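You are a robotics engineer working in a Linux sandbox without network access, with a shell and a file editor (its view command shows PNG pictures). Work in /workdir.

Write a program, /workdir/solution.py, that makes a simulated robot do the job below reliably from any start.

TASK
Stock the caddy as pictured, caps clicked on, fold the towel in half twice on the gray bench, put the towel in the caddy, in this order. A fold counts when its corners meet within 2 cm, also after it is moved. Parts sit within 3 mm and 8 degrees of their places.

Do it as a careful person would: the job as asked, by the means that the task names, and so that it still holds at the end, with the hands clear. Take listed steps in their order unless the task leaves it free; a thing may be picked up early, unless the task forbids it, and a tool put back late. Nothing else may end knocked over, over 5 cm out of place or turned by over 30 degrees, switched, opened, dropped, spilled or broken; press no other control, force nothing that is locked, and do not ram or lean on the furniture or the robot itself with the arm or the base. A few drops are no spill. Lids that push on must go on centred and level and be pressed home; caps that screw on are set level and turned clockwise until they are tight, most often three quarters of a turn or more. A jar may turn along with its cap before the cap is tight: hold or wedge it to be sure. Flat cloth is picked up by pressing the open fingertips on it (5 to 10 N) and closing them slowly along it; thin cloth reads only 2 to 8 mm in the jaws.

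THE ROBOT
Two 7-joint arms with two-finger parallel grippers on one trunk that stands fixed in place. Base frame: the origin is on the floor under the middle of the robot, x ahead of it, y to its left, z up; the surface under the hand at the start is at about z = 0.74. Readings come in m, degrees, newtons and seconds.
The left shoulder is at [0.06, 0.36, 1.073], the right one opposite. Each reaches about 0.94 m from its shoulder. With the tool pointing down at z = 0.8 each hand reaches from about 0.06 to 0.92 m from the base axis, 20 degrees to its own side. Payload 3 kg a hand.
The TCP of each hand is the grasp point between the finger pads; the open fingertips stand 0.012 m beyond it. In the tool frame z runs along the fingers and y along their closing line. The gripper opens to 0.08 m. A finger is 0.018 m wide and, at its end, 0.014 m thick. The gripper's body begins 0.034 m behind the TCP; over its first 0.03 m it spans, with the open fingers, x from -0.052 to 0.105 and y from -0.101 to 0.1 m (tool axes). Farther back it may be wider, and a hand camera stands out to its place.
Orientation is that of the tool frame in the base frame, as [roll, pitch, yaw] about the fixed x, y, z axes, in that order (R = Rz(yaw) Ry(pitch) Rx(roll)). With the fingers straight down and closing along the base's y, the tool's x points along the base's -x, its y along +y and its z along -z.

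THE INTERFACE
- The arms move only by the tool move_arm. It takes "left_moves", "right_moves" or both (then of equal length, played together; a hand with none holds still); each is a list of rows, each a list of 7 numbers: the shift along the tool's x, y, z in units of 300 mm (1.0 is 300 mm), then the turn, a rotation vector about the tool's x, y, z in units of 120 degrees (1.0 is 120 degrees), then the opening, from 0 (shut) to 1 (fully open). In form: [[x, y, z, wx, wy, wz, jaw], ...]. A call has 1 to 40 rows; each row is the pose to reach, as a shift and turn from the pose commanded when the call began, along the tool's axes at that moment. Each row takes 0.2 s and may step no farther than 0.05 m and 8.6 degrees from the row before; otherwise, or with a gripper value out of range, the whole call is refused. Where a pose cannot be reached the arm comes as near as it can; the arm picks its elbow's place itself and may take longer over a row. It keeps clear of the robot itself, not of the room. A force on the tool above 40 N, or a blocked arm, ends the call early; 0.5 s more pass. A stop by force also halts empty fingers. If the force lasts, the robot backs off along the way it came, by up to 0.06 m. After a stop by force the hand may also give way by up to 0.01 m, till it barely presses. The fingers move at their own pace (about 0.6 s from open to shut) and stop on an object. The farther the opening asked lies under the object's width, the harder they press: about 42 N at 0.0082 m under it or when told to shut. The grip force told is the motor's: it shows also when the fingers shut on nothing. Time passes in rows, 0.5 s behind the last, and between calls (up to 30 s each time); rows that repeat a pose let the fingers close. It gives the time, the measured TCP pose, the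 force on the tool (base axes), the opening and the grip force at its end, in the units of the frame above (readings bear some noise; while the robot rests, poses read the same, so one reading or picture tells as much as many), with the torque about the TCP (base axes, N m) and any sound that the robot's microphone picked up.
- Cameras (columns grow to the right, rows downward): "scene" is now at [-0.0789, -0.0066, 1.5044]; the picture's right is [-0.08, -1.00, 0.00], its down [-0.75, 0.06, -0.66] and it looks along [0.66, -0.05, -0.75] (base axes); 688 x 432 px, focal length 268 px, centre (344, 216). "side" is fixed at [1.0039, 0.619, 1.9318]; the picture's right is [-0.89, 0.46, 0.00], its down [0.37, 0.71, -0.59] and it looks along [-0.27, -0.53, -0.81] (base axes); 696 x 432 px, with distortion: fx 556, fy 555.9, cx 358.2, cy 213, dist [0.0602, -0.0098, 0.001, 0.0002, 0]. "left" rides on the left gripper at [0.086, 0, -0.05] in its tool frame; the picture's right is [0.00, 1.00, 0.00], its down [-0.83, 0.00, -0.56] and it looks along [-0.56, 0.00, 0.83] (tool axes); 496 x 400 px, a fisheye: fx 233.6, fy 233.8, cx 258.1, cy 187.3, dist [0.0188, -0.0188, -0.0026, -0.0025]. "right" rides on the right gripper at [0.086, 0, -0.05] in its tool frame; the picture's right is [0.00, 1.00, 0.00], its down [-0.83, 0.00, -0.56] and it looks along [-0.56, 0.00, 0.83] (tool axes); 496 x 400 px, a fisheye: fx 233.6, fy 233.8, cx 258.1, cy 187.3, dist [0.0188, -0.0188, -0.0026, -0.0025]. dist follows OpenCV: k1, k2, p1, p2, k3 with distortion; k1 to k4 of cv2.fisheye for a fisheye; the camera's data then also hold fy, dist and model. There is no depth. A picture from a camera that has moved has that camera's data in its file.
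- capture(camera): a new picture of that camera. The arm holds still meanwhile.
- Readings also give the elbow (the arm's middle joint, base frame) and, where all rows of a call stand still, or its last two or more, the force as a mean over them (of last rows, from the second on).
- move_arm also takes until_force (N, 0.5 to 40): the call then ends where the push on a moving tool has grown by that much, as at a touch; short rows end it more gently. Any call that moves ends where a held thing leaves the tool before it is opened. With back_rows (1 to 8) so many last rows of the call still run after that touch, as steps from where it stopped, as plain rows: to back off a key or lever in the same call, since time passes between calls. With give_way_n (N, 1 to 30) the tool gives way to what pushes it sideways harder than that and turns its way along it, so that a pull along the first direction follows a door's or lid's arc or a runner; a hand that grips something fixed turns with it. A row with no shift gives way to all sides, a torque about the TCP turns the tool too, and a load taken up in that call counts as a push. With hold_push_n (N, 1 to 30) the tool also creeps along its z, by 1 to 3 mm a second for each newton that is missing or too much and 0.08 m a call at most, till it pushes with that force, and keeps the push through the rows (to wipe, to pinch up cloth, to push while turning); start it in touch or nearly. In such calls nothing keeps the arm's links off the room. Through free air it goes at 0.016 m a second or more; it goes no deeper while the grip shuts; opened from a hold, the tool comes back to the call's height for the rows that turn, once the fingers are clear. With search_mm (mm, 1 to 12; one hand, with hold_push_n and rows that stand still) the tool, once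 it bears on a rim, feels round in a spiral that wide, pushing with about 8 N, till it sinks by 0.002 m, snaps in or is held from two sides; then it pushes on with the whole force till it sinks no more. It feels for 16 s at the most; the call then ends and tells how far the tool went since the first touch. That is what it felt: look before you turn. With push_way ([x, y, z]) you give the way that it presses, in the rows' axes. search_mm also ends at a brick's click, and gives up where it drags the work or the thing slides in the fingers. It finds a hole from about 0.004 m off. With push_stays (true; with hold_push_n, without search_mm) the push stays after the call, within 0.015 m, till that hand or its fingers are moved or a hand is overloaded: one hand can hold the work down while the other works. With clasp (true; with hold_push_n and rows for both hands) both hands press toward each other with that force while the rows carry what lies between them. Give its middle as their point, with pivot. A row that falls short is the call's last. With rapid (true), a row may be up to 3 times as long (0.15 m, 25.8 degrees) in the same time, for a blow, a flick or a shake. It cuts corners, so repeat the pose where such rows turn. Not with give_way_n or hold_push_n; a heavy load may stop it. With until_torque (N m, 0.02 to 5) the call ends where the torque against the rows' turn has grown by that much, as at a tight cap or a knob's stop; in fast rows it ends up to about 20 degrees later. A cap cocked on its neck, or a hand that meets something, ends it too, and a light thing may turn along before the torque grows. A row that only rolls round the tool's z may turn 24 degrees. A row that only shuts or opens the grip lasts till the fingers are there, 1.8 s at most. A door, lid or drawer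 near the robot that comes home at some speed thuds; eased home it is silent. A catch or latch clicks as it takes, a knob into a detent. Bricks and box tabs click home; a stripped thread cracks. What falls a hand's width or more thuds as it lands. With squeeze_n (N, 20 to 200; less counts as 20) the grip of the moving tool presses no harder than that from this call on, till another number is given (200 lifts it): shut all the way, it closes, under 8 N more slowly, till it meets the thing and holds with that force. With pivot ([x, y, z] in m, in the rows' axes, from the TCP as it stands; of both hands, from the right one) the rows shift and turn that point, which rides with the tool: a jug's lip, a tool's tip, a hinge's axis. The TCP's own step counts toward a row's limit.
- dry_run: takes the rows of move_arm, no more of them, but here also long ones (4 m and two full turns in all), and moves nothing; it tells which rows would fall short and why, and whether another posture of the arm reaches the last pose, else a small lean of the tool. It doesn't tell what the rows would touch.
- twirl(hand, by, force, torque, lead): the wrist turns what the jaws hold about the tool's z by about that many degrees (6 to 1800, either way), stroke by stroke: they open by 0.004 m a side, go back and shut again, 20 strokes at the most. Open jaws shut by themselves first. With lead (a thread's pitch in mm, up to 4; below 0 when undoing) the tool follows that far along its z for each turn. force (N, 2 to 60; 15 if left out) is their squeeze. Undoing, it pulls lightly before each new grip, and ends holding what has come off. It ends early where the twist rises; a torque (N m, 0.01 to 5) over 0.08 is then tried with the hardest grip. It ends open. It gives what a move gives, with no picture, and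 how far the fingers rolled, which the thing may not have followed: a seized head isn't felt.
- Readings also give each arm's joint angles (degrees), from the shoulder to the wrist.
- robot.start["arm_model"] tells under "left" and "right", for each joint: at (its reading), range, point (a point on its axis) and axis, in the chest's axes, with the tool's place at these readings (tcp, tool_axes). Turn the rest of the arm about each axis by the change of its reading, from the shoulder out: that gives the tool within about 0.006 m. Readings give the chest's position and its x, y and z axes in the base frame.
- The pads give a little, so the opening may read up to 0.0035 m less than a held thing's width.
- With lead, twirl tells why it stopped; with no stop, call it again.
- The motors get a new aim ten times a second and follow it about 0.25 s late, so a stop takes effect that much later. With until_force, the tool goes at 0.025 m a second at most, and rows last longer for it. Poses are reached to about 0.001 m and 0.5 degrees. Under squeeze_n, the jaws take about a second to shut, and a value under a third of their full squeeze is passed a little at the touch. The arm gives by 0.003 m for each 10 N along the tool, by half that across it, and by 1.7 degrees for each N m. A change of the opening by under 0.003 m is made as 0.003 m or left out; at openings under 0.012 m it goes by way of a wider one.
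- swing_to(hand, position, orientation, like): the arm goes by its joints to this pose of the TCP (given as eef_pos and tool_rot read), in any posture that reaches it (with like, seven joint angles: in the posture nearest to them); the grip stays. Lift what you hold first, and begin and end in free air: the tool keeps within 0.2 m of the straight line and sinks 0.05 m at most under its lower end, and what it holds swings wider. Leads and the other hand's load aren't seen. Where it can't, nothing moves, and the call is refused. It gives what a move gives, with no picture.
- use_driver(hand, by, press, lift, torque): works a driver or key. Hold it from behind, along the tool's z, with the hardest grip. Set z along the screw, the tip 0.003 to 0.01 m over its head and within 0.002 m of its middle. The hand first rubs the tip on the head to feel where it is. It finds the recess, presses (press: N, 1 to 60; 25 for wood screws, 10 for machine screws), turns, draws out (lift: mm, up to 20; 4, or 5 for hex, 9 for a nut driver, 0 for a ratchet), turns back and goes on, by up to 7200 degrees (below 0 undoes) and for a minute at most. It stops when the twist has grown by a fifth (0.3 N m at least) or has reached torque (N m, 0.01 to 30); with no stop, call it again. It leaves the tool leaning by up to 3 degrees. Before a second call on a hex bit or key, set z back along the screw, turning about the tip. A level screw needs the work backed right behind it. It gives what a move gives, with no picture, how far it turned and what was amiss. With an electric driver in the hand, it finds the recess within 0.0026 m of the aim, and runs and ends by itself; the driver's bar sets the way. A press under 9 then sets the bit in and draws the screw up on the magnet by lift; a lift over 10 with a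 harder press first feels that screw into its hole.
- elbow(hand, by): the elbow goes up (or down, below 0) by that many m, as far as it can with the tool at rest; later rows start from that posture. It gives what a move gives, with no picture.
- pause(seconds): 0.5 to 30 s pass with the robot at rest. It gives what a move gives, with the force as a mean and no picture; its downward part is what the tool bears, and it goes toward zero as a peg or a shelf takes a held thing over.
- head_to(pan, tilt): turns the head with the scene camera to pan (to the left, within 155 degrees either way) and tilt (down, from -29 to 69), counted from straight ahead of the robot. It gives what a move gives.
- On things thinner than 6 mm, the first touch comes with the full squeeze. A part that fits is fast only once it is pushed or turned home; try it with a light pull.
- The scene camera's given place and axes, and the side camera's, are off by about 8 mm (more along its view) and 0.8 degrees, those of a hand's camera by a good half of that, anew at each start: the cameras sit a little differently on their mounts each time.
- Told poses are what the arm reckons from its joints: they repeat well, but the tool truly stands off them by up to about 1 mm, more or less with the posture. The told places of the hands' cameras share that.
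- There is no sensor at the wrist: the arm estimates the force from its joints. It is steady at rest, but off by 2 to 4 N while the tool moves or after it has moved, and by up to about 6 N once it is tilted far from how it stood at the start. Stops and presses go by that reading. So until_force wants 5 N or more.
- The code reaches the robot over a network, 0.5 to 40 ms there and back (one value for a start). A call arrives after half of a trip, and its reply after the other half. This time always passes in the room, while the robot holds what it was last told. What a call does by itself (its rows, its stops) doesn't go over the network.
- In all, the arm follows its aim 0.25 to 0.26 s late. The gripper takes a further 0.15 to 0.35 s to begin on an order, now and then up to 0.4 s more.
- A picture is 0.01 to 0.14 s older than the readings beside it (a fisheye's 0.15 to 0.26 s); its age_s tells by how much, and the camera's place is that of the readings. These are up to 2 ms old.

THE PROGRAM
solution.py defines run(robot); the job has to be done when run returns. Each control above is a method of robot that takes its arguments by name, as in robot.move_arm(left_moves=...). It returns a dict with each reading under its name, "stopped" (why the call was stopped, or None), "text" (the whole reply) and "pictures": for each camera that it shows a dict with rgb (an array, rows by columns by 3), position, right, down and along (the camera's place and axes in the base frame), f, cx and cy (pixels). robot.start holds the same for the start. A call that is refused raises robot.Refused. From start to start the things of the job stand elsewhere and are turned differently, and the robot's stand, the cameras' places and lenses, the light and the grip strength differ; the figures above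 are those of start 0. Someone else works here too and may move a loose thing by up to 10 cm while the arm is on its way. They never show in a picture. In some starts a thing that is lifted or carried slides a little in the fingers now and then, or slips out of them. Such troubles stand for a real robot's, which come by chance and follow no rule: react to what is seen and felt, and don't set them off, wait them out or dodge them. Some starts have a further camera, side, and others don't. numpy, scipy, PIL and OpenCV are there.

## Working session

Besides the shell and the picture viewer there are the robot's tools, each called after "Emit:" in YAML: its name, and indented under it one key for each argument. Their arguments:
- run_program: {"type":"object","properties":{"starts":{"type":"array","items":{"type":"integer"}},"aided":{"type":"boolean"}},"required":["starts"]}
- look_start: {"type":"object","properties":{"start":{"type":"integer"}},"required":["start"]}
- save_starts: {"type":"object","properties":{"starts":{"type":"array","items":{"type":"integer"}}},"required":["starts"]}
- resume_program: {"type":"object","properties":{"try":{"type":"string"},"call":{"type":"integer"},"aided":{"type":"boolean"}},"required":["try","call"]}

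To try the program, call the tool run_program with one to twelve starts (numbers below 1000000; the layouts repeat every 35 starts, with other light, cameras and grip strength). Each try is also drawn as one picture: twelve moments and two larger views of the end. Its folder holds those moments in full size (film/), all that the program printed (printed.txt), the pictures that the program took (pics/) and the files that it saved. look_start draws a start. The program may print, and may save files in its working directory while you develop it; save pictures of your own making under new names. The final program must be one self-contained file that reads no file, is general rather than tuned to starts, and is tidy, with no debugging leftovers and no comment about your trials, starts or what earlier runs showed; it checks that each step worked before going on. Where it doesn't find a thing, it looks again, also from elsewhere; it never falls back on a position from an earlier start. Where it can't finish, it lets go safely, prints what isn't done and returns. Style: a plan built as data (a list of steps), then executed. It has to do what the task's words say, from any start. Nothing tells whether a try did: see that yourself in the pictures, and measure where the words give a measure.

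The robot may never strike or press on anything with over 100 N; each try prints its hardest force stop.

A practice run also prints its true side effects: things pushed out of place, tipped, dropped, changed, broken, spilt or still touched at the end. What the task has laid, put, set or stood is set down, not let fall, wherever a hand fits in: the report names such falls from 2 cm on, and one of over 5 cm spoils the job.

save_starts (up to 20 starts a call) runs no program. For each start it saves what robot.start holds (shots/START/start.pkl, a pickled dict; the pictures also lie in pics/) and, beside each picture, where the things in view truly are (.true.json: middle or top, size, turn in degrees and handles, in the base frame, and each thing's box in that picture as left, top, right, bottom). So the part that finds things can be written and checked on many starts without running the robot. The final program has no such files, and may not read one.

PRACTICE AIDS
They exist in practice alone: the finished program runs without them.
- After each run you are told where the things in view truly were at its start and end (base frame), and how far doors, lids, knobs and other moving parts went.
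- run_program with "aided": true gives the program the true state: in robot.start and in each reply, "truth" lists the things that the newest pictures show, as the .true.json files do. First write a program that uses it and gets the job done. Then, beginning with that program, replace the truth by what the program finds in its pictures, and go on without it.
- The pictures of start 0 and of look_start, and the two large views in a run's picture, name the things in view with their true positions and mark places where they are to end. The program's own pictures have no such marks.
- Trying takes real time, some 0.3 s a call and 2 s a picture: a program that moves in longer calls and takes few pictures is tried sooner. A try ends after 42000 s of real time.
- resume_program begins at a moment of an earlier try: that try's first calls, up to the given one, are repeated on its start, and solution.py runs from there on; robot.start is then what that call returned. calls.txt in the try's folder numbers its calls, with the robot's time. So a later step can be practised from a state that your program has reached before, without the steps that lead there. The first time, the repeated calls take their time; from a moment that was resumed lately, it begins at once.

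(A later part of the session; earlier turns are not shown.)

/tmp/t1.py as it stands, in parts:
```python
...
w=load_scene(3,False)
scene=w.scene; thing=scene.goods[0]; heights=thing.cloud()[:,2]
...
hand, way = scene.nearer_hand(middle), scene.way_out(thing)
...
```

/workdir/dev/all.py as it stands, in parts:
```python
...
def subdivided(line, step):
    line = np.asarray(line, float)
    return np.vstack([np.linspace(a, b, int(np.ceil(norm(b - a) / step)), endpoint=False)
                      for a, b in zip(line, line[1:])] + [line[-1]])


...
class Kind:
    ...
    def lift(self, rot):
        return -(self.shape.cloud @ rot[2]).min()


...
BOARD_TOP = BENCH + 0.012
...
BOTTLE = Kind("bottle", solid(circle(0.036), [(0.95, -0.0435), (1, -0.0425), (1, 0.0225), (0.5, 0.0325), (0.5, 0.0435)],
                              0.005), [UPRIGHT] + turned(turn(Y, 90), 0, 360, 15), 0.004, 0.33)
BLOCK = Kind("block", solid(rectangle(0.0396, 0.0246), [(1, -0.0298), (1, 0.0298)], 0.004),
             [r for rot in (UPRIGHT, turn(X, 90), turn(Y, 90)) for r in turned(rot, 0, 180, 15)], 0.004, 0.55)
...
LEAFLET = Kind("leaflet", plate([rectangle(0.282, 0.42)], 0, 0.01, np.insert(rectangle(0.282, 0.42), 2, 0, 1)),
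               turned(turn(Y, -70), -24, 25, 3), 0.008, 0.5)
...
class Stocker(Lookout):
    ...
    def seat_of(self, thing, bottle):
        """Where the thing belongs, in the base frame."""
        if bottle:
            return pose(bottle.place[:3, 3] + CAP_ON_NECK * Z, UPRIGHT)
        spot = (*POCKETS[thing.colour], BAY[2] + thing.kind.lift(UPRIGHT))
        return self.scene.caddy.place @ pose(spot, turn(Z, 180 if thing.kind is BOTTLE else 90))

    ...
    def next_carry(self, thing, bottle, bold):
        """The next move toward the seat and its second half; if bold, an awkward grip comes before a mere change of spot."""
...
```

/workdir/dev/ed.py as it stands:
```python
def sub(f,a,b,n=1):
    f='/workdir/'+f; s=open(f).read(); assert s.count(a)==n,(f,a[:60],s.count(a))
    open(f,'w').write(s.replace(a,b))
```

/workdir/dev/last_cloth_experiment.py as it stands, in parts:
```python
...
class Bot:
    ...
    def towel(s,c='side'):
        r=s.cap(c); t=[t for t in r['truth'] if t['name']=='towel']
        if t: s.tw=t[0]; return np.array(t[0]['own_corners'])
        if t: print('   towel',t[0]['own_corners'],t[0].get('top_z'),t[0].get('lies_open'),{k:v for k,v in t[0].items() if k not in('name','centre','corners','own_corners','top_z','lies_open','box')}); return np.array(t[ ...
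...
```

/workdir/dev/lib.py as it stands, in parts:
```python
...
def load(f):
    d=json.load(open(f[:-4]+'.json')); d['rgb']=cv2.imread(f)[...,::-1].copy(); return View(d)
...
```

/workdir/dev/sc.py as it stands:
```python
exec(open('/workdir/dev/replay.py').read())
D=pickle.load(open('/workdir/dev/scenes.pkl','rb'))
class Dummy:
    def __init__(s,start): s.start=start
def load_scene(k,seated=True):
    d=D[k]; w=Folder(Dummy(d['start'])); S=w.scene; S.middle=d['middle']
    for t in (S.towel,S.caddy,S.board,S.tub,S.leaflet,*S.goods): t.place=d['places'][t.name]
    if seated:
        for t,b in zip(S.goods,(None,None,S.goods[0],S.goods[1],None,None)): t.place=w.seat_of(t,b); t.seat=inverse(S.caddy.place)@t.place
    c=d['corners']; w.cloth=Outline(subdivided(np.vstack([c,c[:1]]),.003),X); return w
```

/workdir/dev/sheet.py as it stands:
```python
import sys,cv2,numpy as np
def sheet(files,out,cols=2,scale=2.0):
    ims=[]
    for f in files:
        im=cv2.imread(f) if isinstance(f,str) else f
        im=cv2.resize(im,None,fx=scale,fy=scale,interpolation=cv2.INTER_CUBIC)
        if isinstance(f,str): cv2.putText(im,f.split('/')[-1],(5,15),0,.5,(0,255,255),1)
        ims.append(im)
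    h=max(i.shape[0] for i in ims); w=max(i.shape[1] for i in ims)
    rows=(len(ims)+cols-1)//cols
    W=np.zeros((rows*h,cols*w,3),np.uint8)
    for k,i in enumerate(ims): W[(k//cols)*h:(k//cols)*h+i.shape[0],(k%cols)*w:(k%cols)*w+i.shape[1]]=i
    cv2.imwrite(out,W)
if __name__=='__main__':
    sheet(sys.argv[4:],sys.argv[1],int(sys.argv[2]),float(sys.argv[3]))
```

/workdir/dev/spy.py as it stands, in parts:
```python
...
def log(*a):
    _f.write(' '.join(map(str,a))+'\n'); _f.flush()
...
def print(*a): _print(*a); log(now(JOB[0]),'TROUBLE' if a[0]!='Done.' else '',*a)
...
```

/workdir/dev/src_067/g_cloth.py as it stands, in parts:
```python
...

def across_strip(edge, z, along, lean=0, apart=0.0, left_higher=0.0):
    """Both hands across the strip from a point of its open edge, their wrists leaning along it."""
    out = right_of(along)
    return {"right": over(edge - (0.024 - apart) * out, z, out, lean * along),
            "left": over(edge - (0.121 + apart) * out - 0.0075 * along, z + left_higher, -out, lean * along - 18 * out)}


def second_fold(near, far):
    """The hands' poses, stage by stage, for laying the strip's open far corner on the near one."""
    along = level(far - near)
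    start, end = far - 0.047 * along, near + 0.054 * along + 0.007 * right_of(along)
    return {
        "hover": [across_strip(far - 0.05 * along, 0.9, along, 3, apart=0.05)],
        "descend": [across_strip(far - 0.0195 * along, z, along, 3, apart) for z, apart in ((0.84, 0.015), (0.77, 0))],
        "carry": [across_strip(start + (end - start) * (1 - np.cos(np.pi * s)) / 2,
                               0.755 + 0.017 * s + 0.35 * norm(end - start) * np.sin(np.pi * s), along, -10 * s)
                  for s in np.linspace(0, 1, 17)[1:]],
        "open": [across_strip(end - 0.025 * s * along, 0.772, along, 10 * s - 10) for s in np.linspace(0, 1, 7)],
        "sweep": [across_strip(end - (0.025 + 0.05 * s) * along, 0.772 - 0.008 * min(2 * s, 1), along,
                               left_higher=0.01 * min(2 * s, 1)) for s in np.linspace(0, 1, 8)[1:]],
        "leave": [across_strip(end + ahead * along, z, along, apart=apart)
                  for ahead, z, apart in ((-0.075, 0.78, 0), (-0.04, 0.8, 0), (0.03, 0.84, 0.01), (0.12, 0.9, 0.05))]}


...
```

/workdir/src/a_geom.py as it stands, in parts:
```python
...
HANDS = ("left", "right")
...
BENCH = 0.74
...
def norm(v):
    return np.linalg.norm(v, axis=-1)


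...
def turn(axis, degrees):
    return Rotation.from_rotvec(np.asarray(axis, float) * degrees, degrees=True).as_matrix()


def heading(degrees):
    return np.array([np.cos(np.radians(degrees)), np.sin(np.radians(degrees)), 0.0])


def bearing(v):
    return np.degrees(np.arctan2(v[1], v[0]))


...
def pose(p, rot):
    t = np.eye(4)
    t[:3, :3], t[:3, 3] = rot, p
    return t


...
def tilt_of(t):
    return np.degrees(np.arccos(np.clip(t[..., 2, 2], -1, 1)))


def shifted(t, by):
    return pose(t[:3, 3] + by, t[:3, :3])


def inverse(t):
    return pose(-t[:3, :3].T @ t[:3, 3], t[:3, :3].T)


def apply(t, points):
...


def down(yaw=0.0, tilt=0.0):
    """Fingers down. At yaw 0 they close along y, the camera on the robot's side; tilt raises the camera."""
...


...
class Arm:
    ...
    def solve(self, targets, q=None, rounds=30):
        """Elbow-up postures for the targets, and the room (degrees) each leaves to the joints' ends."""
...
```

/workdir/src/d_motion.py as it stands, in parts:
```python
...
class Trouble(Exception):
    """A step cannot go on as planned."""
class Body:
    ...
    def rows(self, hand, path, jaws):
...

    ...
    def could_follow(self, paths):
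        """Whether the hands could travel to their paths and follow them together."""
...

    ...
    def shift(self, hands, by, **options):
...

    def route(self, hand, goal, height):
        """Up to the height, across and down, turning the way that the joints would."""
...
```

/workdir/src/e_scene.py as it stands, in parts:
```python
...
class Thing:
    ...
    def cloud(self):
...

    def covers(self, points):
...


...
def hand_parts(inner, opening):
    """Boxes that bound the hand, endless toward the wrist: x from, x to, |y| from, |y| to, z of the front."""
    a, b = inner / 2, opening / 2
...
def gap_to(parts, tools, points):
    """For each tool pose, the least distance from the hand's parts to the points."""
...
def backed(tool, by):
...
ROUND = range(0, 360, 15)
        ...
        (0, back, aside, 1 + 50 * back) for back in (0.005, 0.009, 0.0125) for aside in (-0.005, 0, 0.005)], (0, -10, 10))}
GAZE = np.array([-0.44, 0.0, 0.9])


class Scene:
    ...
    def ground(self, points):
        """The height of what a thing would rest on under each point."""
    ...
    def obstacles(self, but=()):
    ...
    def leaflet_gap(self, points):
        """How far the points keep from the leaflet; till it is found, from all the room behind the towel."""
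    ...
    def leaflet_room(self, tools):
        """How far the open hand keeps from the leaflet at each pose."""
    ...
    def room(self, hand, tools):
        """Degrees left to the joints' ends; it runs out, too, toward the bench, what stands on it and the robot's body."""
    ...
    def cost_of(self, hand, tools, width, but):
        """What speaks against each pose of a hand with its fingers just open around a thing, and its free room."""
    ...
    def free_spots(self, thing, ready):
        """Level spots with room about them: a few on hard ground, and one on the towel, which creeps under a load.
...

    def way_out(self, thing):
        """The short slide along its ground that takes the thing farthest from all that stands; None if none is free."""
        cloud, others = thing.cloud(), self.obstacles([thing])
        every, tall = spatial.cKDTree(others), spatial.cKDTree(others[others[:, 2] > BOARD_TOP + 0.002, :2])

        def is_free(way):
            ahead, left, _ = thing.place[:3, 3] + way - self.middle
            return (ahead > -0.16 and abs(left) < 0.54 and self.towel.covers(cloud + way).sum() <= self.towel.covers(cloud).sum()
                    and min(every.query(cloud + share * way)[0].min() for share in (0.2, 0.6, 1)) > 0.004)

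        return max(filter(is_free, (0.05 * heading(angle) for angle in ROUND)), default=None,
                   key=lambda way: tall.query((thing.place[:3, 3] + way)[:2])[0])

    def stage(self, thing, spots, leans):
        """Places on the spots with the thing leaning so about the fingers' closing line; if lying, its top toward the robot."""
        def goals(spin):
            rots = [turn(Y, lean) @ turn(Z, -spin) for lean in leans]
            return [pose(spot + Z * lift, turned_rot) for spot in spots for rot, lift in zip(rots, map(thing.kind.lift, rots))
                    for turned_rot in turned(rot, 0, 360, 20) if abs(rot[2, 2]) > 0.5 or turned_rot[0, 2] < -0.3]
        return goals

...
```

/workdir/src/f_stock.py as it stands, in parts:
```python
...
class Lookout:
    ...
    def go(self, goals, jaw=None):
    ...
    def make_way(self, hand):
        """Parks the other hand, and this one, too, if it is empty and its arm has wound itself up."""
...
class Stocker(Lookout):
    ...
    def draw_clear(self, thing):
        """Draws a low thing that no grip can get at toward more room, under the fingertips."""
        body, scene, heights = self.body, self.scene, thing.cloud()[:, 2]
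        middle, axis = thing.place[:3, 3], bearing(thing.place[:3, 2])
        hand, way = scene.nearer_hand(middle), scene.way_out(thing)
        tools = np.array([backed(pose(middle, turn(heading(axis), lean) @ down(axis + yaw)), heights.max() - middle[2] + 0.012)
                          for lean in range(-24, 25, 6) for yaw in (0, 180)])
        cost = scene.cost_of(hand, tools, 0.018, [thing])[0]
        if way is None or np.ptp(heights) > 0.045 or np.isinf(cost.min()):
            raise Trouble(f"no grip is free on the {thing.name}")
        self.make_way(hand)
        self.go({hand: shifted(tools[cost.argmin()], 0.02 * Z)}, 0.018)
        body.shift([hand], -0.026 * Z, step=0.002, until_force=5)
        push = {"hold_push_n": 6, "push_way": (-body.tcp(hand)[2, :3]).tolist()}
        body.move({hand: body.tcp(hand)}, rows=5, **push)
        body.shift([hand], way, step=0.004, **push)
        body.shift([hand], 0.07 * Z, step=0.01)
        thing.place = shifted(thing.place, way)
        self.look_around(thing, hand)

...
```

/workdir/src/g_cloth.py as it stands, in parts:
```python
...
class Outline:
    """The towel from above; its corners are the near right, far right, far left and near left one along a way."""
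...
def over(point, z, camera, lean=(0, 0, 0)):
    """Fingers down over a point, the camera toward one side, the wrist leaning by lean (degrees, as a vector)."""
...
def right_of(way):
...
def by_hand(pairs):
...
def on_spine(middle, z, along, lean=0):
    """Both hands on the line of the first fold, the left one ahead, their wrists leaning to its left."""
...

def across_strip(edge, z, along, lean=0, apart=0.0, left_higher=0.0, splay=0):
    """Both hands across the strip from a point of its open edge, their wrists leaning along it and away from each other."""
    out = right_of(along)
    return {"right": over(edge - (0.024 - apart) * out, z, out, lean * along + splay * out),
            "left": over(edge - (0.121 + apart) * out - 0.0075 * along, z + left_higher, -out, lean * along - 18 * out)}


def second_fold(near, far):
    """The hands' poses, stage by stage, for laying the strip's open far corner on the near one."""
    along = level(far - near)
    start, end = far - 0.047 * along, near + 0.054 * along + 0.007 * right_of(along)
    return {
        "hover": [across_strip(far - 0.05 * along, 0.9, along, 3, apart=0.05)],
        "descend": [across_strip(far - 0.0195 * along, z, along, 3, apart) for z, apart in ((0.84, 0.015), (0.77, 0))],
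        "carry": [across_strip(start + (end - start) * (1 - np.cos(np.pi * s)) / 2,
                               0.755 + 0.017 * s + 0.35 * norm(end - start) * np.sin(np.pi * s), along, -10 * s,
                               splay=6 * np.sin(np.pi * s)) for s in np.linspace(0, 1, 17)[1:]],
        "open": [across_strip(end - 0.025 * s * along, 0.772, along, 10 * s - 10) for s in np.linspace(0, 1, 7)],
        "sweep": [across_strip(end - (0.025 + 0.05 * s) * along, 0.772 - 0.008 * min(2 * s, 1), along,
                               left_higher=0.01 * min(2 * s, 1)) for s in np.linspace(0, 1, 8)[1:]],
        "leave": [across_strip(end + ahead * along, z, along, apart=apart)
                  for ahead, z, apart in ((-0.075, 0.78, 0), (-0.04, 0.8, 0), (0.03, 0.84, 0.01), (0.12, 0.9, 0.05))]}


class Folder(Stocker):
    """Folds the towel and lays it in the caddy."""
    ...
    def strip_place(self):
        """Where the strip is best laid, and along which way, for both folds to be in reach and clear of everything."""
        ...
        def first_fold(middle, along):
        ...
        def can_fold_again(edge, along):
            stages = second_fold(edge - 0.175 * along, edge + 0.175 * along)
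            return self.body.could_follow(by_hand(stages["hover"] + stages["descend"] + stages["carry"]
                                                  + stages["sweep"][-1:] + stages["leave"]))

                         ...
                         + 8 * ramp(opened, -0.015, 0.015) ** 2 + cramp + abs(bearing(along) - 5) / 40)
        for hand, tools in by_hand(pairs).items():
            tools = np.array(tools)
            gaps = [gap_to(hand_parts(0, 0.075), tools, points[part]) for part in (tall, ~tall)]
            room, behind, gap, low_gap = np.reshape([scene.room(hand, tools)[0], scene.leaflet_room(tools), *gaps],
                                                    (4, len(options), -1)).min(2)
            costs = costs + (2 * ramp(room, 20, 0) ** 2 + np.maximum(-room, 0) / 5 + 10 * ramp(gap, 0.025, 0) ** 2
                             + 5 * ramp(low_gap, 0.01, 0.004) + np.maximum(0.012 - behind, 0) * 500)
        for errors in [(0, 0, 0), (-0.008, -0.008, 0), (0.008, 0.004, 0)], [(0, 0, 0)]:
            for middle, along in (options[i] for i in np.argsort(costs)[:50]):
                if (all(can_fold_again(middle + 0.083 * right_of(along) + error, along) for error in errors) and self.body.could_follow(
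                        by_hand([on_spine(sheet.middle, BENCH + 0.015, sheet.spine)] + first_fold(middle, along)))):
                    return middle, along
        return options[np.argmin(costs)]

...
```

```bash
cd /workdir && python - <<'E'
exec(open('/workdir/dev/ed.py').read())
g='src/g_cloth.py'
sub(g,'''def across_strip(edge, z, along, lean=0, apart=0.0, left_higher=0.0, splay=0):
    """Both hands across the strip from a point of its open edge, their wrists leaning along it and away from each other."""
    out = right_of(along)
    return {"right": over(edge - (0.024 - apart) * out, z, out, lean * along + splay * out),''','''def across_strip(edge, z, along, lean=0, apart=0.0, left_higher=0.0):
    """Both hands across the strip from a point of its open edge, their wrists leaning along it."""
    out = right_of(along)
    return {"right": over(edge - (0.024 - apart) * out, z, out, lean * along),''',1)
sub(g,'''along, -10 * s,
                               splay=6 * np.sin(np.pi * s)) for s in np.linspace(0, 1, 17)[1:]],''','''along, -10 * s)
                  for s in np.linspace(0, 1, 17)[1:]],''',1)
sub(g,'''            return self.body.could_follow(by_hand(stages["hover"] + stages["descend"] + stages["carry"]
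                                                  + stages["sweep"][-1:] + stages["leave"]))''','''            return self.body.could_follow(by_hand(stages["hover"] + stages["descend"] + stages["carry"] + stages["sweep"][-1:]))''',1)
sub(g,'''        for errors in [(0, 0, 0), (-0.008, -0.008, 0), (0.008, 0.004, 0)], [(0, 0, 0)]:
            for middle, along in (options[i] for i in np.argsort(costs)[:50]):
                if (all(can_fold_again(middle + 0.083 * right_of(along) + error, along) for error in errors) and self.body.could_follow(
                        by_hand([on_spine(sheet.middle, BENCH + 0.015, sheet.spine)] + first_fold(middle, along)))):
                    return middle, along
''','''        taking = [on_spine(sheet.middle, BENCH + 0.015, sheet.spine)]
        for errors in [0.014 * heading(angle) for angle in range(225, 585, 90)] + [0], [0]:
            for middle, along in (options[i] for i in np.argsort(costs)[:60]):
                if (all(can_fold_again(middle + 0.083 * right_of(along) + error, along) for error in errors)
                        and self.body.could_follow(by_hand(taking + first_fold(middle, along)))):
                    return middle, along
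''',1)
E
bash dev/mk2.sh <<'E'
def trial(r):
    import re,pickle
    D=pickle.load(open('/workdir/dev/scenes.pkl','rb')); G=globals(); plain=across_strip
    for k in 22,32,8,28,13,18,33,12,24,1,6,30,25,26,3,34,0,29:
        d=D[k]; w=Folder(r); b=w.body; S=w.scene; S.middle=d['middle']
        for t in (S.towel,S.caddy,S.board,S.tub,S.leaflet,*S.goods): t.place=d['places'][t.name]
        for t,o in zip(S.goods,(None,None,S.goods[0],S.goods[1],None,None)): t.place=w.seat_of(t,o); t.seat=inverse(S.caddy.place)@t.place
        c=d['corners']; w.cloth=Outline(subdivided(np.vstack([c,c[:1]]),.003),X)
        n=len(r.calls); G['across_strip']=plain; m,along=Folder.strip_place(w); n=len(r.calls)-n; res=[]
        for sq,err in (.005,(0,0,0)),(.01,(0,0,0)),(0,(-.015,0,0)),(0,(0,-.015,0)),(0,(.015,0,0)),(0,(0,.015,0)):
            G['across_strip']=lambda e,z,a,lean=0,apart=0,**kw: plain(e,z,a,lean,apart-sq,**kw)
            e=m+.083*right_of(along)+err; st=second_fold(e-.174*along,e+.174*along)
            P=by_hand(st['hover']+st['descend']+st['carry']+st['open'][-1:]+st['sweep'][-1:])
            paths={h:b.route(h,p[0],.95)[1:]+p[1:] for h,p in P.items()}
            t=r.dry_run(**{h+'_moves':b.rows(h,p,[.06]*len(p)) for h,p in paths.items()})['text']
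            res.append(' '.join(h[0]+rows.split(',')[0]+'-'+rows.split(',')[-1].strip()+('' if 'other arm' in why else '!') for h,rows,why in re.findall(r'(left|right) hand would fall short: row ([\d, ]+)\(([^;]*)',t)) or '-')
        log('SP',k,np.round((m-S.middle)[:2]*1000),round(bearing(along)),'n',n,' | '.join(res))
E
```

```text
(no output)
```

Emit:
resume_program:
  try: "068_start1142"
  call: 361
  aided: true

```text
start 1142: the program ran to its end; ended at 602 s after 252 calls; force stops 0; side effects: none; picture: runs/073_start1142/film.png
truly, at the start (base frame, m): polish bottle middle [0.315, 0.101, 0.795], turned 27.0 degrees; cleaner bottle middle [0.509, 0.025, 0.795], turned -60.0 degrees; red buffing block middle [0.319, -0.018, 0.782], turned -61.0 degrees; blue buffing block middle [0.407, -0.075, 0.753], turned 34.0 degrees; black bottle cap middle [0.431, -0.032, 0.748], turned -163.0 degrees; black bottle cap middle [0.453, 0.016, 0.76], turned -100.0 degrees; towel middle [0.467, -0.27, 0.741], its own corners [[0.295, -0.09, 0.741], [0.292, -0.433, 0.741], [0.633, -0.443, 0.741], [0.634, -0.099, 0.741]], 100% lying open; gray bench top [0.647, -0.27, 0.74], turned 90.0 degrees; caddy top [0.481, -0.6, 0.746], turned -90.0 degrees; care goods board middle [0.393, 0.058, 0.746], turned -84.0 degrees; caddy middle [0.452, -0.6, 0.752], turned -90.0 degrees; towel tub middle [0.669, 0.213, 0.77], turned -99.0 degrees; care kit leaflet middle [0.841, -0.276, 0.873], turned -82.0 degrees
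truly, at the end (base frame, m): polish bottle middle [0.329, -0.513, 0.789], turned -90.0 degrees; cleaner bottle middle [0.329, -0.571, 0.789], turned -90.0 degrees; red buffing block middle [0.33, -0.629, 0.776], turned -90.0 degrees; blue buffing block middle [0.329, -0.687, 0.776], turned 90.0 degrees; black bottle cap middle [0.329, -0.571, 0.83], turned 69.0 degrees; black bottle cap middle [0.329, -0.513, 0.83], turned 166.0 degrees; towel middle [0.462, -0.216, 0.742], its own corners [[0.659, -0.214, 0.741], [0.347, -0.357, 0.741], [0.339, -0.361, 0.742], [0.65, -0.216, 0.743]], 54% lying open; gray bench top [0.647, -0.27, 0.74], turned 90.0 degrees; caddy top [0.481, -0.6, 0.746], turned -90.0 degrees; caddy middle [0.452, -0.6, 0.752], turned -90.0 degrees
```

```bash
cd /workdir && grep "SP\|Error\|Trace" runs/073_start1142/log.txt | cut -c1-150
```

```text
SP 22 [ 0. 80.] 15 n 34 - | - | - | - | - | -
SP 32 [ 20. 100.] 10 n 6 - | - | - | - | - | -
SP 8 [-30.  40.] 25 n 6 - | - | - | - | - | -
SP 28 [-10.  60.] 5 n 6 - | - | - | - | - | -
SP 13 [-20. 100.] -5 n 6 - | - | - | - | - | -
SP 18 [ 0. 80.] 5 n 6 - | - | - | - | - | -
SP 33 [-40.  20.] 15 n 6 - | - | - | - | - | -
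SP 12 [-30.  60.] 15 n 11 - | - | - | - | - | -
SP 24 [-10. 120.] 0 n 6 - | - | - | - | - | -
SP 1 [-30.  80.] 25 n 6 - | - | - | - | - | -
SP 6 [-30.  80.] 0 n 6 - | - | - | - | - | -
SP 30 [-70.   0.] 15 n 6 - | - | - | - | - | -
SP 25 [-30.  80.] 25 n 6 - | - | - | - | - | -
SP 26 [-20. 120.] -5 n 6 - | - | - | - | - | -
SP 3 [-60. 100.] 15 n 6 - | - | - | - | - | -
SP 34 [-70.  80.] 25 n 6 - | - | - | - | - | -
SP 0 [-70.  20.] 25 n 6 - | - | - | - | - | -
SP 29 [-60.  20.] 20 n 9 - | - | - | - | - | -
```

```bash
cd /workdir && cat dev/replay.py | head -20; cat > dev/chain.py <<'E'
exec(open('/workdir/dev/sc.py').read())
from multiprocessing import Pool
import time
def one(a):
    k,seed=a; w=load_scene(k,False); S=w.scene; out=[]; t0=time.time(); rng=np.random.default_rng(seed*100+k)
    if seed:
        for t in rng.choice(S.goods,3,replace=False):
            for _ in range(50):
                p=shifted(t.place,heading(rng.uniform(0,360))*rng.uniform(.05,.1)); c=apply(p,t.kind.shape.cloud)
                g=S.ground(c)
                if np.ptp(g)>.004 or p[0,3]<S.middle[0]-.18: continue
                p[2,3]=g.max()+t.kind.lift(p[:3,:3]); c=apply(p,t.kind.shape.cloud); o=S.obstacles([t]); o=o[o[:,2]>BOARD_TOP+.001]
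                if g.max()<.76 and spatial.cKDTree(o[:,:2]).query(c[:,:2])[0].min()>.006 and S.leaflet_gap(c).min()>.01: t.place=p; break
    bad=False
    for t,b in zip(S.goods,(None,None,S.goods[0],S.goods[1],None,None)):
        s=''
        for m in range(8):
            if t.kind is BOTTLE and tilt_of(t.place)<5 and m and s[-1:] in 'lr' : pass
            t.doubt=0; c,f=w.next_carry(t,b,m>0)
            if c is None:
                way=S.way_out(t); s+='D'
                if way is None or np.ptp(t.cloud()[:,2])>.045: s+='!!'; bad=True; break
                t.place=shifted(t.place,way); continue
            c.thing.taken_from.append(c.thing.place[:3,3]); n=getattr(f,'__name__','')
            if n=='set_down': c.thing.place=c.goal; s+=c.hand[0] if c.thing is t else 'o'
            elif n=='turn_over':
                sp=[x for x in S.free_spots(t,True) if len(x)][0]; t.place=S.stage(t,sp,[0])(0)[0]; s+='T'
            else: s+='.'; break
        else: s+='!!'; bad=True
        t.place=w.seat_of(t,b); t.seat=inverse(S.caddy.place)@t.place; out.append(s)
    return '%2d/%d %s %s'%(k,seed,' '.join(out),'BAD' if bad else '')
with Pool(2) as p:
    for s in p.imap(one,[(k,int(sd)) for sd in sys.argv[1:] for k in sorted(D)]): print(s,flush=True)
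E
OMP_NUM_THREADS=1 timeout 570 python dev/chain.py 0 | paste - - -
```

```text
exec(open('/workdir/dev/lib.py').read())
class Stop(Exception): pass
class Replay:
    class Refused(Exception): pass
    def __init__(s,run,upto):
        s.C=pickle.load(open(glob.glob('/workdir/runs/%s*start%s'%tuple(run.split('/')))[0]+'/calls.pkl','rb')); s.i=0; s.upto=upto; s.start=s.un(s.C[0][2])
    def un(s,r):
        r=dict(r)
        if r.get('pictures'): r['pictures']={k:{**p,'rgb':cv2.imdecode(p['png'],1)} for k,p in r['pictures'].items()}
        return r
    def __getattr__(s,name):
        def f(**kw):
            s.i+=1
            if s.i>s.upto: raise Stop()
            n,k,r=s.C[s.i]
            if n!=name: print('DIVERGED',s.i,n,name); raise Stop()
            if not isinstance(r,dict): raise s.Refused(r)
            return s.un(r)
        return f
def replay(run,upto):
 0/0 ll. . . T. . . 	 1/0 . l. . . r. l. 	 2/0 . . . . . l. 
 3/0 Dlr. lr. . l. . . 	 4/0 . . . . . . 	 5/0 l. l. . . r. l. 
 6/0 . ll. l. l. . . 	 7/0 l. l. . T. . . 	 8/0 ll. . . l. . l. 
 9/0 r. l. . T. . . 	10/0 l. . . T. . . 	11/0 r. l. . . . . 
12/0 rr. . . . l. r. 	13/0 . . r. . r. . 	14/0 . . lll. . . . 
15/0 . . . . l. l. 	16/0 . . lr. . l. . 	17/0 . . rll. . . . 
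18/0 ll. l. r. rl. . . 	19/0 . . . . lr. . 	20/0 . . . . l. . 
21/0 . . l. l. l. . 	22/0 . . . ol. . . 	23/0 . l. . . . l. 
24/0 r. . rr. . . . 	25/0 . . . T. . . 	26/0 . . . r. . r. 
27/0 . . r. l. l. . 	28/0 . l. . r. . . 	29/0 l. l. l. l. l. . 
30/0 . r. T. r. . . 	31/0 . l. . D. . . 	32/0 . r. l. r. l. . 
33/0 orl. . . . . . 	34/0 l. r. . T. . r. 	
```

```bash
cd /workdir && cat dev/lib.py | head; sed 's/for sd in sys.argv\[1:\] for k in sorted(D)/for sd in [0] for k in (31,14,17,33,22,8,18)/' dev/chain.py > /tmp/chain_old.py && mv src src_new && cp -r dev/src_067 src && OMP_NUM_THREADS=1 python /tmp/chain_old.py | paste - - - ; rm -r src && mv src_new src; (OMP_NUM_THREADS=1 python dev/chain.py 1 2 > /tmp/chain12.txt 2>&1 &)
```

```text
import sys,json,glob,pickle,os,time
sys.path.insert(0,'/workdir/dev')
exec(compile(''.join(open(f).read() for f in sorted(glob.glob('/workdir/src/*.py'))),'/workdir/dev/all.py','exec'))
open('/workdir/dev/all.py','w').write(''.join(open(f).read() for f in sorted(glob.glob('/workdir/src/*.py'))))
from sheet import sheet
np.set_printoptions(precision=4,suppress=True,linewidth=200)
def mm(v): return np.round(np.array(v)*1000,1).tolist()
def load(f):
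    d=json.load(open(f[:-4]+'.json')); d['rgb']=cv2.imread(f)[...,::-1].copy(); return View(d)
def top(v,c,u,z,half=(.2,.2),res=.001):
31/0 . l. . D. . . 	14/0 . . lll. . . . 	17/0 . . rll. . . . 
33/0 orl. . . . . . 	22/0 . . . ol. . . 	 8/0 ll. . . l. . l. 
18/0 ll. l. r. rl. . . 		
```

```bash
cd /workdir && ls . src && grep -c "folded" src/e_scene.py && grep -n "splay" src/*.py; grep -h "cap" runs/061_start1081/log.txt | cut -c1-200 | head -30; cat /tmp/chain12.txt | paste - - -
```

```text
.:
dev
log.txt
pics
runs
shots
solution.py
src
start0

src:
a_geom.py
b_camera.py
c_shapes.py
d_motion.py
e_scene.py
f_stock.py
g_cloth.py
h_plan.py
3
#31 t33 SURVEY polish bottle e[1.4,1.1,0.4] t0/0 y0±180 | cleaner bottle e[1.1,0.8,0.0] t90/90±0 | first cap e[0.7,0.7,-0.1] t0/0 | second cap e[1.7,0.7,0.0] t0/0 | red block e[0.4,0.8,-0.3] t0/0 | bl
#116 t200   around first cap e[0.5,-0.2,-0.1] t0/0 ±0
#116 t200 PLAN first cap right LAST lean 5>5 goal tilt 0 open 10 at [0.0, 0.6, 7.0]
    #119 pick q0.80 d[-0.1,0.3,-0.1] 1.0° first cap e[0.3,0.1,-0.2] t0/0
#141 t242   around second cap e[1.0,0.2,0.0] t0/0 ±0
#141 t242 PLAN second cap right set_down lean 10>0 goal tilt 0 open 13 at [4.8, -1.3, 12.5]
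    #147 pick q0.73 d[-0.3,-0.2,-0.1] 2.1° first cap e[0.7,0.0,-0.1] t0/0
#164 t281   around second cap e[0.6,-0.3,0.0] t0/0 ±0
#164 t281 PLAN second cap right LAST lean 0>0 goal tilt 0 open 22 at [0.0, 0.0, 7.0]
    #167 pick q0.87 d[-0.1,0.2,-0.1] 0.1° first cap e[0.5,-0.1,-0.1] t0/0
 0/1 Dll. . l. T. . . 	 1/1 . rl. . . r. l. 	 2/1 . . . . . l. 
 3/1 l. ll. l. l. . . 	 4/1 . . . . . . 	 5/1 l. l. . . r. lr. 
 6/1 . ll. ll. r. . . 	 7/1 ll. l. . T. . l. 	 8/1 lll. . . l. . DDl. 
 9/1 r. DDDDDDDD!! r. T. . . BAD	10/1 l. . . T. . . 	11/1 r. l. . . . . 
12/1 ll. . . . l. r. 	13/1 . . r. . l. . 	14/1 . . lll. l. . . 
15/1 . . . . l. l. 	16/1 . . ll. . r. . 	17/1 . . rll. l. . . 
18/1 ll. l. . r. . . 	19/1 . . . . l. . 	20/1 . . . . . . 
21/1 . . l. l. l. . 	22/1 . . l. . . r. 	23/1 . l. . . . l. 
24/1 r. . rr. . . . 	25/1 . . . T. r. . 	26/1 . . . r. . r. 
27/1 . . l. l. l. . 	28/1 . rl. . . . . 	29/1 l. l. l. l. l. . 
30/1 . r. T. r. . . 	31/1 . l. . . . . 	32/1 . r. l. r. l. . 
33/1 DDDDDDDD!! . r. . . . BAD	34/1 l. r. . T. . r. 	 0/2 ll. . . T. . . 
 1/2 . r. . . r. l. 	 2/2 . . . . . l. 	 3/2 Dlr. ll. l. . . . 
 4/2 . . . . . l. 	 5/2 l. l. . . r. l. 	 6/2 . lr. ll. . . . 
 7/2 Doll. l. . T. . . 	 8/2 ll. . . . . l. 	 9/2 r. lr. . T. . . 
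10/2 l. . . T. . . 	11/2 r. l. r. . . . 	12/2 r. . . . l. r. 
13/2 . . . . r. . 	14/2 . . ll. . . . 	15/2 . . . . l. l. 
16/2 . . lr. . r. . 	17/2 . . l. . . . 	18/2 lr. l. . rl. . l. 
19/2 . . . . Dl. . 	20/2 . . . . l. . 	21/2 . . . . l. . 
22/2 . . . or. . . 	23/2 . lr. . . . l. 	24/2 r. . rr. . . . 
25/2 . . . T. . . 	26/2 . . . r. . r. 	27/2 . . . l. l. . 
28/2 . l. . r. . . 	29/2 l. l. l. l. l. . 	30/2 . r. T. r. . l. 
31/2 . l. l. D. . . 	32/2 . l. r. r. l. . 	33/2 lr. . r. . . . 
34/2 l. r. . T. . r. 		
```

```bash
cd /workdir && python - <<'E'
exec(open('/workdir/dev/ed.py').read())
sub('src/f_stock.py','''        tools = np.array([backed(pose(middle, turn(heading(axis), lean) @ down(axis + yaw)), heights.max() - middle[2] + 0.012)
                          for lean in range(-24, 25, 6) for yaw in (0, 180)])
''','''        rolls = thing.kind is not BLOCK and 45 < tilt_of(thing.place) < 135
        stances = itertools.product(range(-24, 25, 6), (0, 180)) if rolls else itertools.product([0], ROUND)
        tools = np.array([backed(pose(middle, turn(heading(axis), lean) @ down(axis + yaw)), heights.max() - middle[2] + 0.012)
                          for lean, yaw in stances])
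''',1)
E
sed 's/^with Pool.*//; s/^    for s in p.imap.*//; s/t.place=shifted(t.place,way); continue/print(t.name,t.place[:3,3],round(tilt_of(t.place)),round(bearing(t.place[:3,2])),way,[(h,round(float(norm((t.place[:3,3]-a.base)[:2])),2)) for h,a in S.arms.items()],S.leaflet_gap(t.cloud()).min().round(3),[len(x) for x in S.free_spots(t,True)],[len(x) for x in S.free_spots(t,False)]); t.place=shifted(t.place,way); continue/' dev/chain.py > /tmp/c2.py; cat >> /tmp/c2.py <<'E'
for a in (9,1),(33,1),(8,1): print(D[a[0]]['middle'],one(a))
E
OMP_NUM_THREADS=1 python /tmp/c2.py
```

```text
cleaner bottle [0.8095 0.1214 0.758 ] 90 -1 [-0.   -0.05  0.  ] [('left', 0.79), ('right', 0.89)] 0.018 [2, 1] [1, 1]
cleaner bottle [0.8095 0.0714 0.758 ] 90 -1 [-0.   -0.05  0.  ] [('left', 0.8), ('right', 0.86)] -0.032 [2, 1] [1, 1]
cleaner bottle [0.8095 0.0214 0.758 ] 90 -1 [-0.   -0.05  0.  ] [('left', 0.82), ('right', 0.84)] -0.058 [2, 1] [1, 1]
cleaner bottle [ 0.8095 -0.0286  0.758 ] 90 -1 [ 0.025  -0.0433  0.    ] [('left', 0.84), ('right', 0.82)] -0.052 [2, 1] [1, 1]
cleaner bottle [ 0.8345 -0.0719  0.758 ] 90 -1 [ 0.0483 -0.0129  0.    ] [('left', 0.89), ('right', 0.83)] -0.07 [2, 1] [1, 1]
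cleaner bottle [ 0.8828 -0.0849  0.758 ] 90 -1 [0.05 0.   0.  ] [('left', 0.94), ('right', 0.87)] -0.113 [2, 1] [1, 1]
cleaner bottle [ 0.9328 -0.0849  0.758 ] 90 -1 [ 0.0483 -0.0129  0.    ] [('left', 0.98), ('right', 0.91)] -0.159 [2, 1] [1, 1]
cleaner bottle [ 0.9811 -0.0978  0.758 ] 90 -1 [ 0.0483 -0.0129  0.    ] [('left', 1.03), ('right', 0.96)] -0.202 [2, 1] [1, 1]
[ 0.5692 -0.174   0.74  ]  9/1 r. DDDDDDDD!! r. T. . . BAD
polish bottle [0.6781 0.1998 0.758 ] 90 4 [0.05 0.   0.  ] [('left', 0.64), ('right', 0.83)] 0.027 [0, 1] [0, 1]
polish bottle [0.7281 0.1998 0.758 ] 90 4 [ 0.0433 -0.025   0.    ] [('left', 0.69), ('right', 0.87)] 0.017 [0, 1] [0, 1]
polish bottle [0.7714 0.1748 0.758 ] 90 4 [ 0.0433 -0.025   0.    ] [('left', 0.74), ('right', 0.89)] -0.017 [0, 1] [0, 1]
polish bottle [0.8147 0.1498 0.758 ] 90 4 [ 0.0433 -0.025   0.    ] [('left', 0.78), ('right', 0.91)] -0.051 [0, 1] [0, 1]
polish bottle [0.858  0.1248 0.758 ] 90 4 [ 0.0433 -0.025   0.    ] [('left', 0.83), ('right', 0.93)] -0.084 [0, 1] [0, 1]
polish bottle [0.9013 0.0998 0.758 ] 90 4 [ 0.0433 -0.025   0.    ] [('left', 0.88), ('right', 0.96)] -0.118 [0, 1] [0, 1]
polish bottle [0.9446 0.0748 0.758 ] 90 4 [ 0.0433 -0.025   0.    ] [('left', 0.93), ('right', 0.99)] -0.151 [0, 1] [0, 1]
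polish bottle [0.9879 0.0498 0.758 ] 90 4 [ 0.0483 -0.0129  0.    ] [('left', 0.98), ('right', 1.01)] -0.185 [0, 1] [0, 1]
[ 0.47   -0.0731  0.74  ] 33/1 DDDDDDDD!! . r. . . . BAD
blue block [0.6661 0.1687 0.7598] 90 23 [-0.0129 -0.0483  0.    ] [('left', 0.64), ('right', 0.8)] 0.065 [3, 1] [3, 1]
blue block [0.6532 0.1204 0.7598] 90 23 [-0.0129 -0.0483  0.    ] [('left', 0.64), ('right', 0.76)] 0.023 [3, 1] [3, 1]
[ 0.4707 -0.1733  0.74  ]  8/1 lll. . . l. . DDl. 
```

```bash
cd /workdir && python - <<'E'
exec(open('/workdir/dev/ed.py').read())
s=open('src/f_stock.py').read()
a=s.index('        body, scene, heights = self.body, self.scene, thing.cloud()[:, 2]\n'); b=s.index('        body.shift([hand], -0.026 * Z')
s=s[:a]+'''        body, (hand, tool), way = self.body, self.scene.press_on(thing), self.scene.way_out(thing)
        if tool is None or way is None:
            raise Trouble(f"no grip is free on the {thing.name}")
        self.make_way(hand)
        self.go({hand: shifted(tool, 0.02 * Z)}, STRADDLE)
'''+s[b:]
open('src/f_stock.py','w').write(s)
s=open('src/e_scene.py').read()
a=s.index('    def way_out(self, thing):'); b=s.index('    def stage(self')
s=s[:a]+'''    def press_on(self, thing):
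        """The hand and the pose that set both fingertips on a low thing, astride if it can roll; None if no pose is free."""
        middle, axis, heights = thing.place[:3, 3], bearing(thing.place[:3, 2]), thing.cloud()[:, 2]
        rolls = thing.kind is not BLOCK and 45 < tilt_of(thing.place) < 135
        stances = itertools.product(range(-24, 25, 6), (0, 180)) if rolls else itertools.product([0], ROUND)
        tools = np.array([backed(pose(middle, turn(heading(axis), lean) @ down(axis + yaw)), heights.max() - middle[2] + 0.012)
                          for lean, yaw in stances])
        costs = {hand: self.cost_of(hand, tools, STRADDLE, [thing])[0] for hand in HANDS}
        hand = min(HANDS, key=lambda hand: costs[hand].min())
        return hand, tools[costs[hand].argmin()] if np.ptp(heights) < 0.045 and np.isfinite(costs[hand].min()) else None

    def way_out(self, thing):
        """The short slide along its ground that gives the thing most room within easy reach; None if none is free."""
        middle, cloud, others = thing.place[:3, 3], thing.cloud(), self.obstacles([thing])
        every, tall = spatial.cKDTree(others), spatial.cKDTree(others[others[:, 2] > BOARD_TOP + 0.002, :2])

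        def is_free(way):
            ahead, left, _ = middle + way - self.middle
            return (ahead > -0.16 and abs(left) < 0.54 and self.leaflet_gap(cloud + way).min() > 0.01
                    and self.towel.covers(cloud + way).sum() <= self.towel.covers(cloud).sum()
                    and min(every.query(cloud + share * way)[0].min() for share in (0.2, 0.6, 1)) > 0.004)

        def ease(way):
            stretch = min(abs(norm((middle + way - arm.base)[:2]) - 0.55) for arm in self.arms.values())
            return min(tall.query((middle + way)[:2])[0], self.leaflet_gap(middle + way) / 2, 0.13) - max(stretch, 0.1) / 2

        return max(filter(is_free, (0.05 * heading(angle) for angle in ROUND)), key=ease, default=None)

'''+s[b:]
s=s.replace('GAZE = np.array([-0.44, 0.0, 0.9])\n','GAZE = np.array([-0.44, 0.0, 0.9])\nSTRADDLE = 0.018\n')
open('src/e_scene.py','w').write(s)
sub('dev/chain.py',"if way is None or np.ptp(t.cloud()[:,2])>.045: s+='!!'","if way is None or S.press_on(t)[1] is None: s+='!'+('w' if way is None else 'p')",1)
E
sed 's/^with Pool.*//; s/^    for s in p.imap.*//; s/t.place=shifted(t.place,way); continue/print(t.name,t.place[:3,3],round(tilt_of(t.place)),round(bearing(t.place[:3,2])),way,[(h,round(float(norm((t.place[:3,3]-a.base)[:2])),2)) for h,a in S.arms.items()],S.leaflet_gap(t.cloud()).min().round(3),[len(x) for x in S.free_spots(t,True)],[len(x) for x in S.free_spots(t,False)]); t.place=shifted(t.place,way); continue/' dev/chain.py > /tmp/c2.py; cat >> /tmp/c2.py <<'E'
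for a in (9,1),(33,1),(8,1),(3,0),(31,0),(0,1),(7,2),(19,2): print(one(a))
E
OMP_NUM_THREADS=1 python /tmp/c2.py
```

```text
 9/1 r. D!p r. T. . . BAD
33/1 D!p . r. . . . BAD
blue block [0.6661 0.1687 0.7598] 90 23 [-0.0483  0.0129  0.    ] [('left', 0.64), ('right', 0.8)] 0.065 [3, 1] [3, 1]
 8/1 lll. . . l. . Dl. 
polish bottle [0.6819 0.2909 0.758 ] 90 115 [-0.05  0.    0.  ] [('left', 0.63), ('right', 0.9)] 0.271 [1, 1] [0, 1]
 3/0 Dlr. lr. . l. . . 
second cap [0.6127 0.1307 0.748 ] 0 -136 [ 0.0354 -0.0354  0.    ] [('left', 0.6), ('right', 0.74)] 0.239 [3, 1] [1, 1]
31/0 . l. . D. . . 
 0/1 D!p . l. T. . . BAD
polish bottle [0.7474 0.3121 0.758 ] 90 5 [-0.   -0.05  0.  ] [('left', 0.69), ('right', 0.96)] 0.255 [0, 1] [0, 1]
 7/2 Doll. l. . T. . . 
red block [0.5806 0.292  0.7523] 90 -84 [-0.0483  0.0129  0.    ] [('left', 0.53), ('right', 0.83)] 0.287 [3, 1] [2, 1]
19/2 . . . . Dl. . 
```

```bash
cd /workdir && python - <<'E'
exec(open('/workdir/dev/ed.py').read())
sub('src/e_scene.py','''        stances = itertools.product(range(-24, 25, 6), (0, 180)) if rolls else itertools.product([0], ROUND)
        tools = np.array([backed(pose(middle, turn(heading(axis), lean) @ down(axis + yaw)), heights.max() - middle[2] + 0.012)
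                          for lean, yaw in stances])
''','''        leans, yaws = (range(-24, 25, 6), (0, 180)) if rolls else ([0], ROUND)
        top = (heights.max() - middle[2] + 0.012) * Z
        tools = np.array([pose(middle, turn(heading(axis), lean)) @ pose(top, down(axis + yaw, pitch))
                          for lean, yaw, pitch in itertools.product(leans, yaws, range(-30, 31, 15))])
''',1)
E
cat >> /tmp/c2.py <<'E'
E
sed -i 's/^for a in (9,1),(33,1),(8,1),(3,0).*/for a in (9,1),(33,1),(0,1),(3,0): print(one(a))/' /tmp/c2.py; OMP_NUM_THREADS=1 python /tmp/c2.py
```

```text
 9/1 r. D!p r. T. . . BAD
33/1 D!p . r. . . . BAD
polish bottle [0.8977 0.2677 0.758 ] 90 18 [-0.0129 -0.0483  0.    ] [('left', 0.84), ('right', 1.05)] 0.24 [0, 1] [0, 1]
 0/1 Dll. . l. T. . . 
polish bottle [0.6819 0.2909 0.758 ] 90 115 [-0.05  0.    0.  ] [('left', 0.63), ('right', 0.9)] 0.271 [1, 1] [0, 1]
 3/0 Dlr. lr. . l. . . 
```

```bash
cd /workdir && cat > /tmp/c3.py <<'E'
exec(open('/workdir/dev/sc.py').read())
for k,i,p,ax in (9,1,(0.8095,0.1214,0.758),-1),(33,0,(0.6781,0.1998,0.758),4):
    w=load_scene(k,False); S=w.scene; t=S.goods[i]; old=t.place[:3,3].copy(); t.place=pose(p,t.place[:3,:3])
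    L=S.leaflet.place; print(k,'from',old,'leaflet',L[:3,3],bearing(L[:3,1]),'local',apply(inverse(L),np.array(p)),'tub',S.tub.place[:3,3], 'leaflet half',LEAFLET.shape.cloud.max(0))
    for yaw in 0,180:
      for pitch in -30,-15,0,15,30:
        tool=pose(np.array(p)+.03*Z,down(ax+yaw,pitch))[None]
        print(yaw,pitch,S.leaflet_room(tool).round(3),S.arms['left'].solve(tool)[1].round(),S.room('left',tool)[0].round(),gap_to(hand_parts(0,.026),tool,S.obstacles([t])).round(3), end=' ;')
      print()
E
python /tmp/c3.py
```

```text
9 from [0.7103 0.1217 0.758 ] leaflet [ 0.8587 -0.1341  0.8733] 97.28760803719861 local [-0.1168  0.2582 -0.0265] tub [0.7176 0.3267 0.7701] leaflet half [0.141 0.21  0.   ]
0 -30 [-0.017] [42.] [-4.] [0.038] ;0 -15 [-0.017] [40.] [-4.] [0.041] ;0 0 [-0.019] [21.] [-4.] [0.045] ;0 15 [-0.03] [-35.] [-35.] [0.049] ;0 30 [-0.038] [-86.] [-86.] [0.047] ;
180 -30 [-0.038] [-86.] [-86.] [0.047] ;180 -15 [-0.03] [-35.] [-35.] [0.049] ;180 0 [-0.019] [21.] [-4.] [0.045] ;180 15 [-0.017] [40.] [-4.] [0.041] ;180 30 [-0.017] [42.] [-4.] [0.038] ;
33 from [0.6232 0.2562 0.758 ] leaflet [ 0.749  -0.0596  0.8732] 102.1826253410341 local [-0.1154  0.2674 -0.0277] tub [0.5569 0.4291 0.77  ] leaflet half [0.141 0.21  0.   ]
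0 -30 [-0.009] [24.] [-3.] [0.] ;0 -15 [-0.013] [46.] [-3.] [0.] ;0 0 [-0.021] [60.] [-4.] [0.007] ;0 15 [-0.031] [54.] [-5.] [0.028] ;0 30 [-0.04] [42.] [-6.] [0.055] ;
180 -30 [-0.04] [42.] [-6.] [0.06] ;180 -15 [-0.031] [43.] [-5.] [0.06] ;180 0 [-0.021] [48.] [-4.] [0.059] ;180 15 [-0.013] [46.] [-3.] [0.048] ;180 30 [-0.009] [24.] [-3.] [0.026] ;
```

```bash
cd /workdir && bash dev/full.sh && sed -n '/def draw_clear/,/def pick/p' src/f_stock.py
```

```text
    def draw_clear(self, thing):
        """Draws a low thing that no grip can get at toward more room, under the fingertips."""
        body, (hand, tool), way = self.body, self.scene.press_on(thing), self.scene.way_out(thing)
        if tool is None or way is None:
            raise Trouble(f"no grip is free on the {thing.name}")
        self.make_way(hand)
        self.go({hand: shifted(tool, 0.02 * Z)}, STRADDLE)
        body.shift([hand], -0.026 * Z, step=0.002, until_force=5)
        push = {"hold_push_n": 6, "push_way": (-body.tcp(hand)[2, :3]).tolist()}
        body.move({hand: body.tcp(hand)}, rows=5, **push)
        body.shift([hand], way, step=0.004, **push)
        body.shift([hand], 0.07 * Z, step=0.01)
        thing.place = shifted(thing.place, way)
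        self.look_around(thing, hand)

    def pick(self, carry):
```

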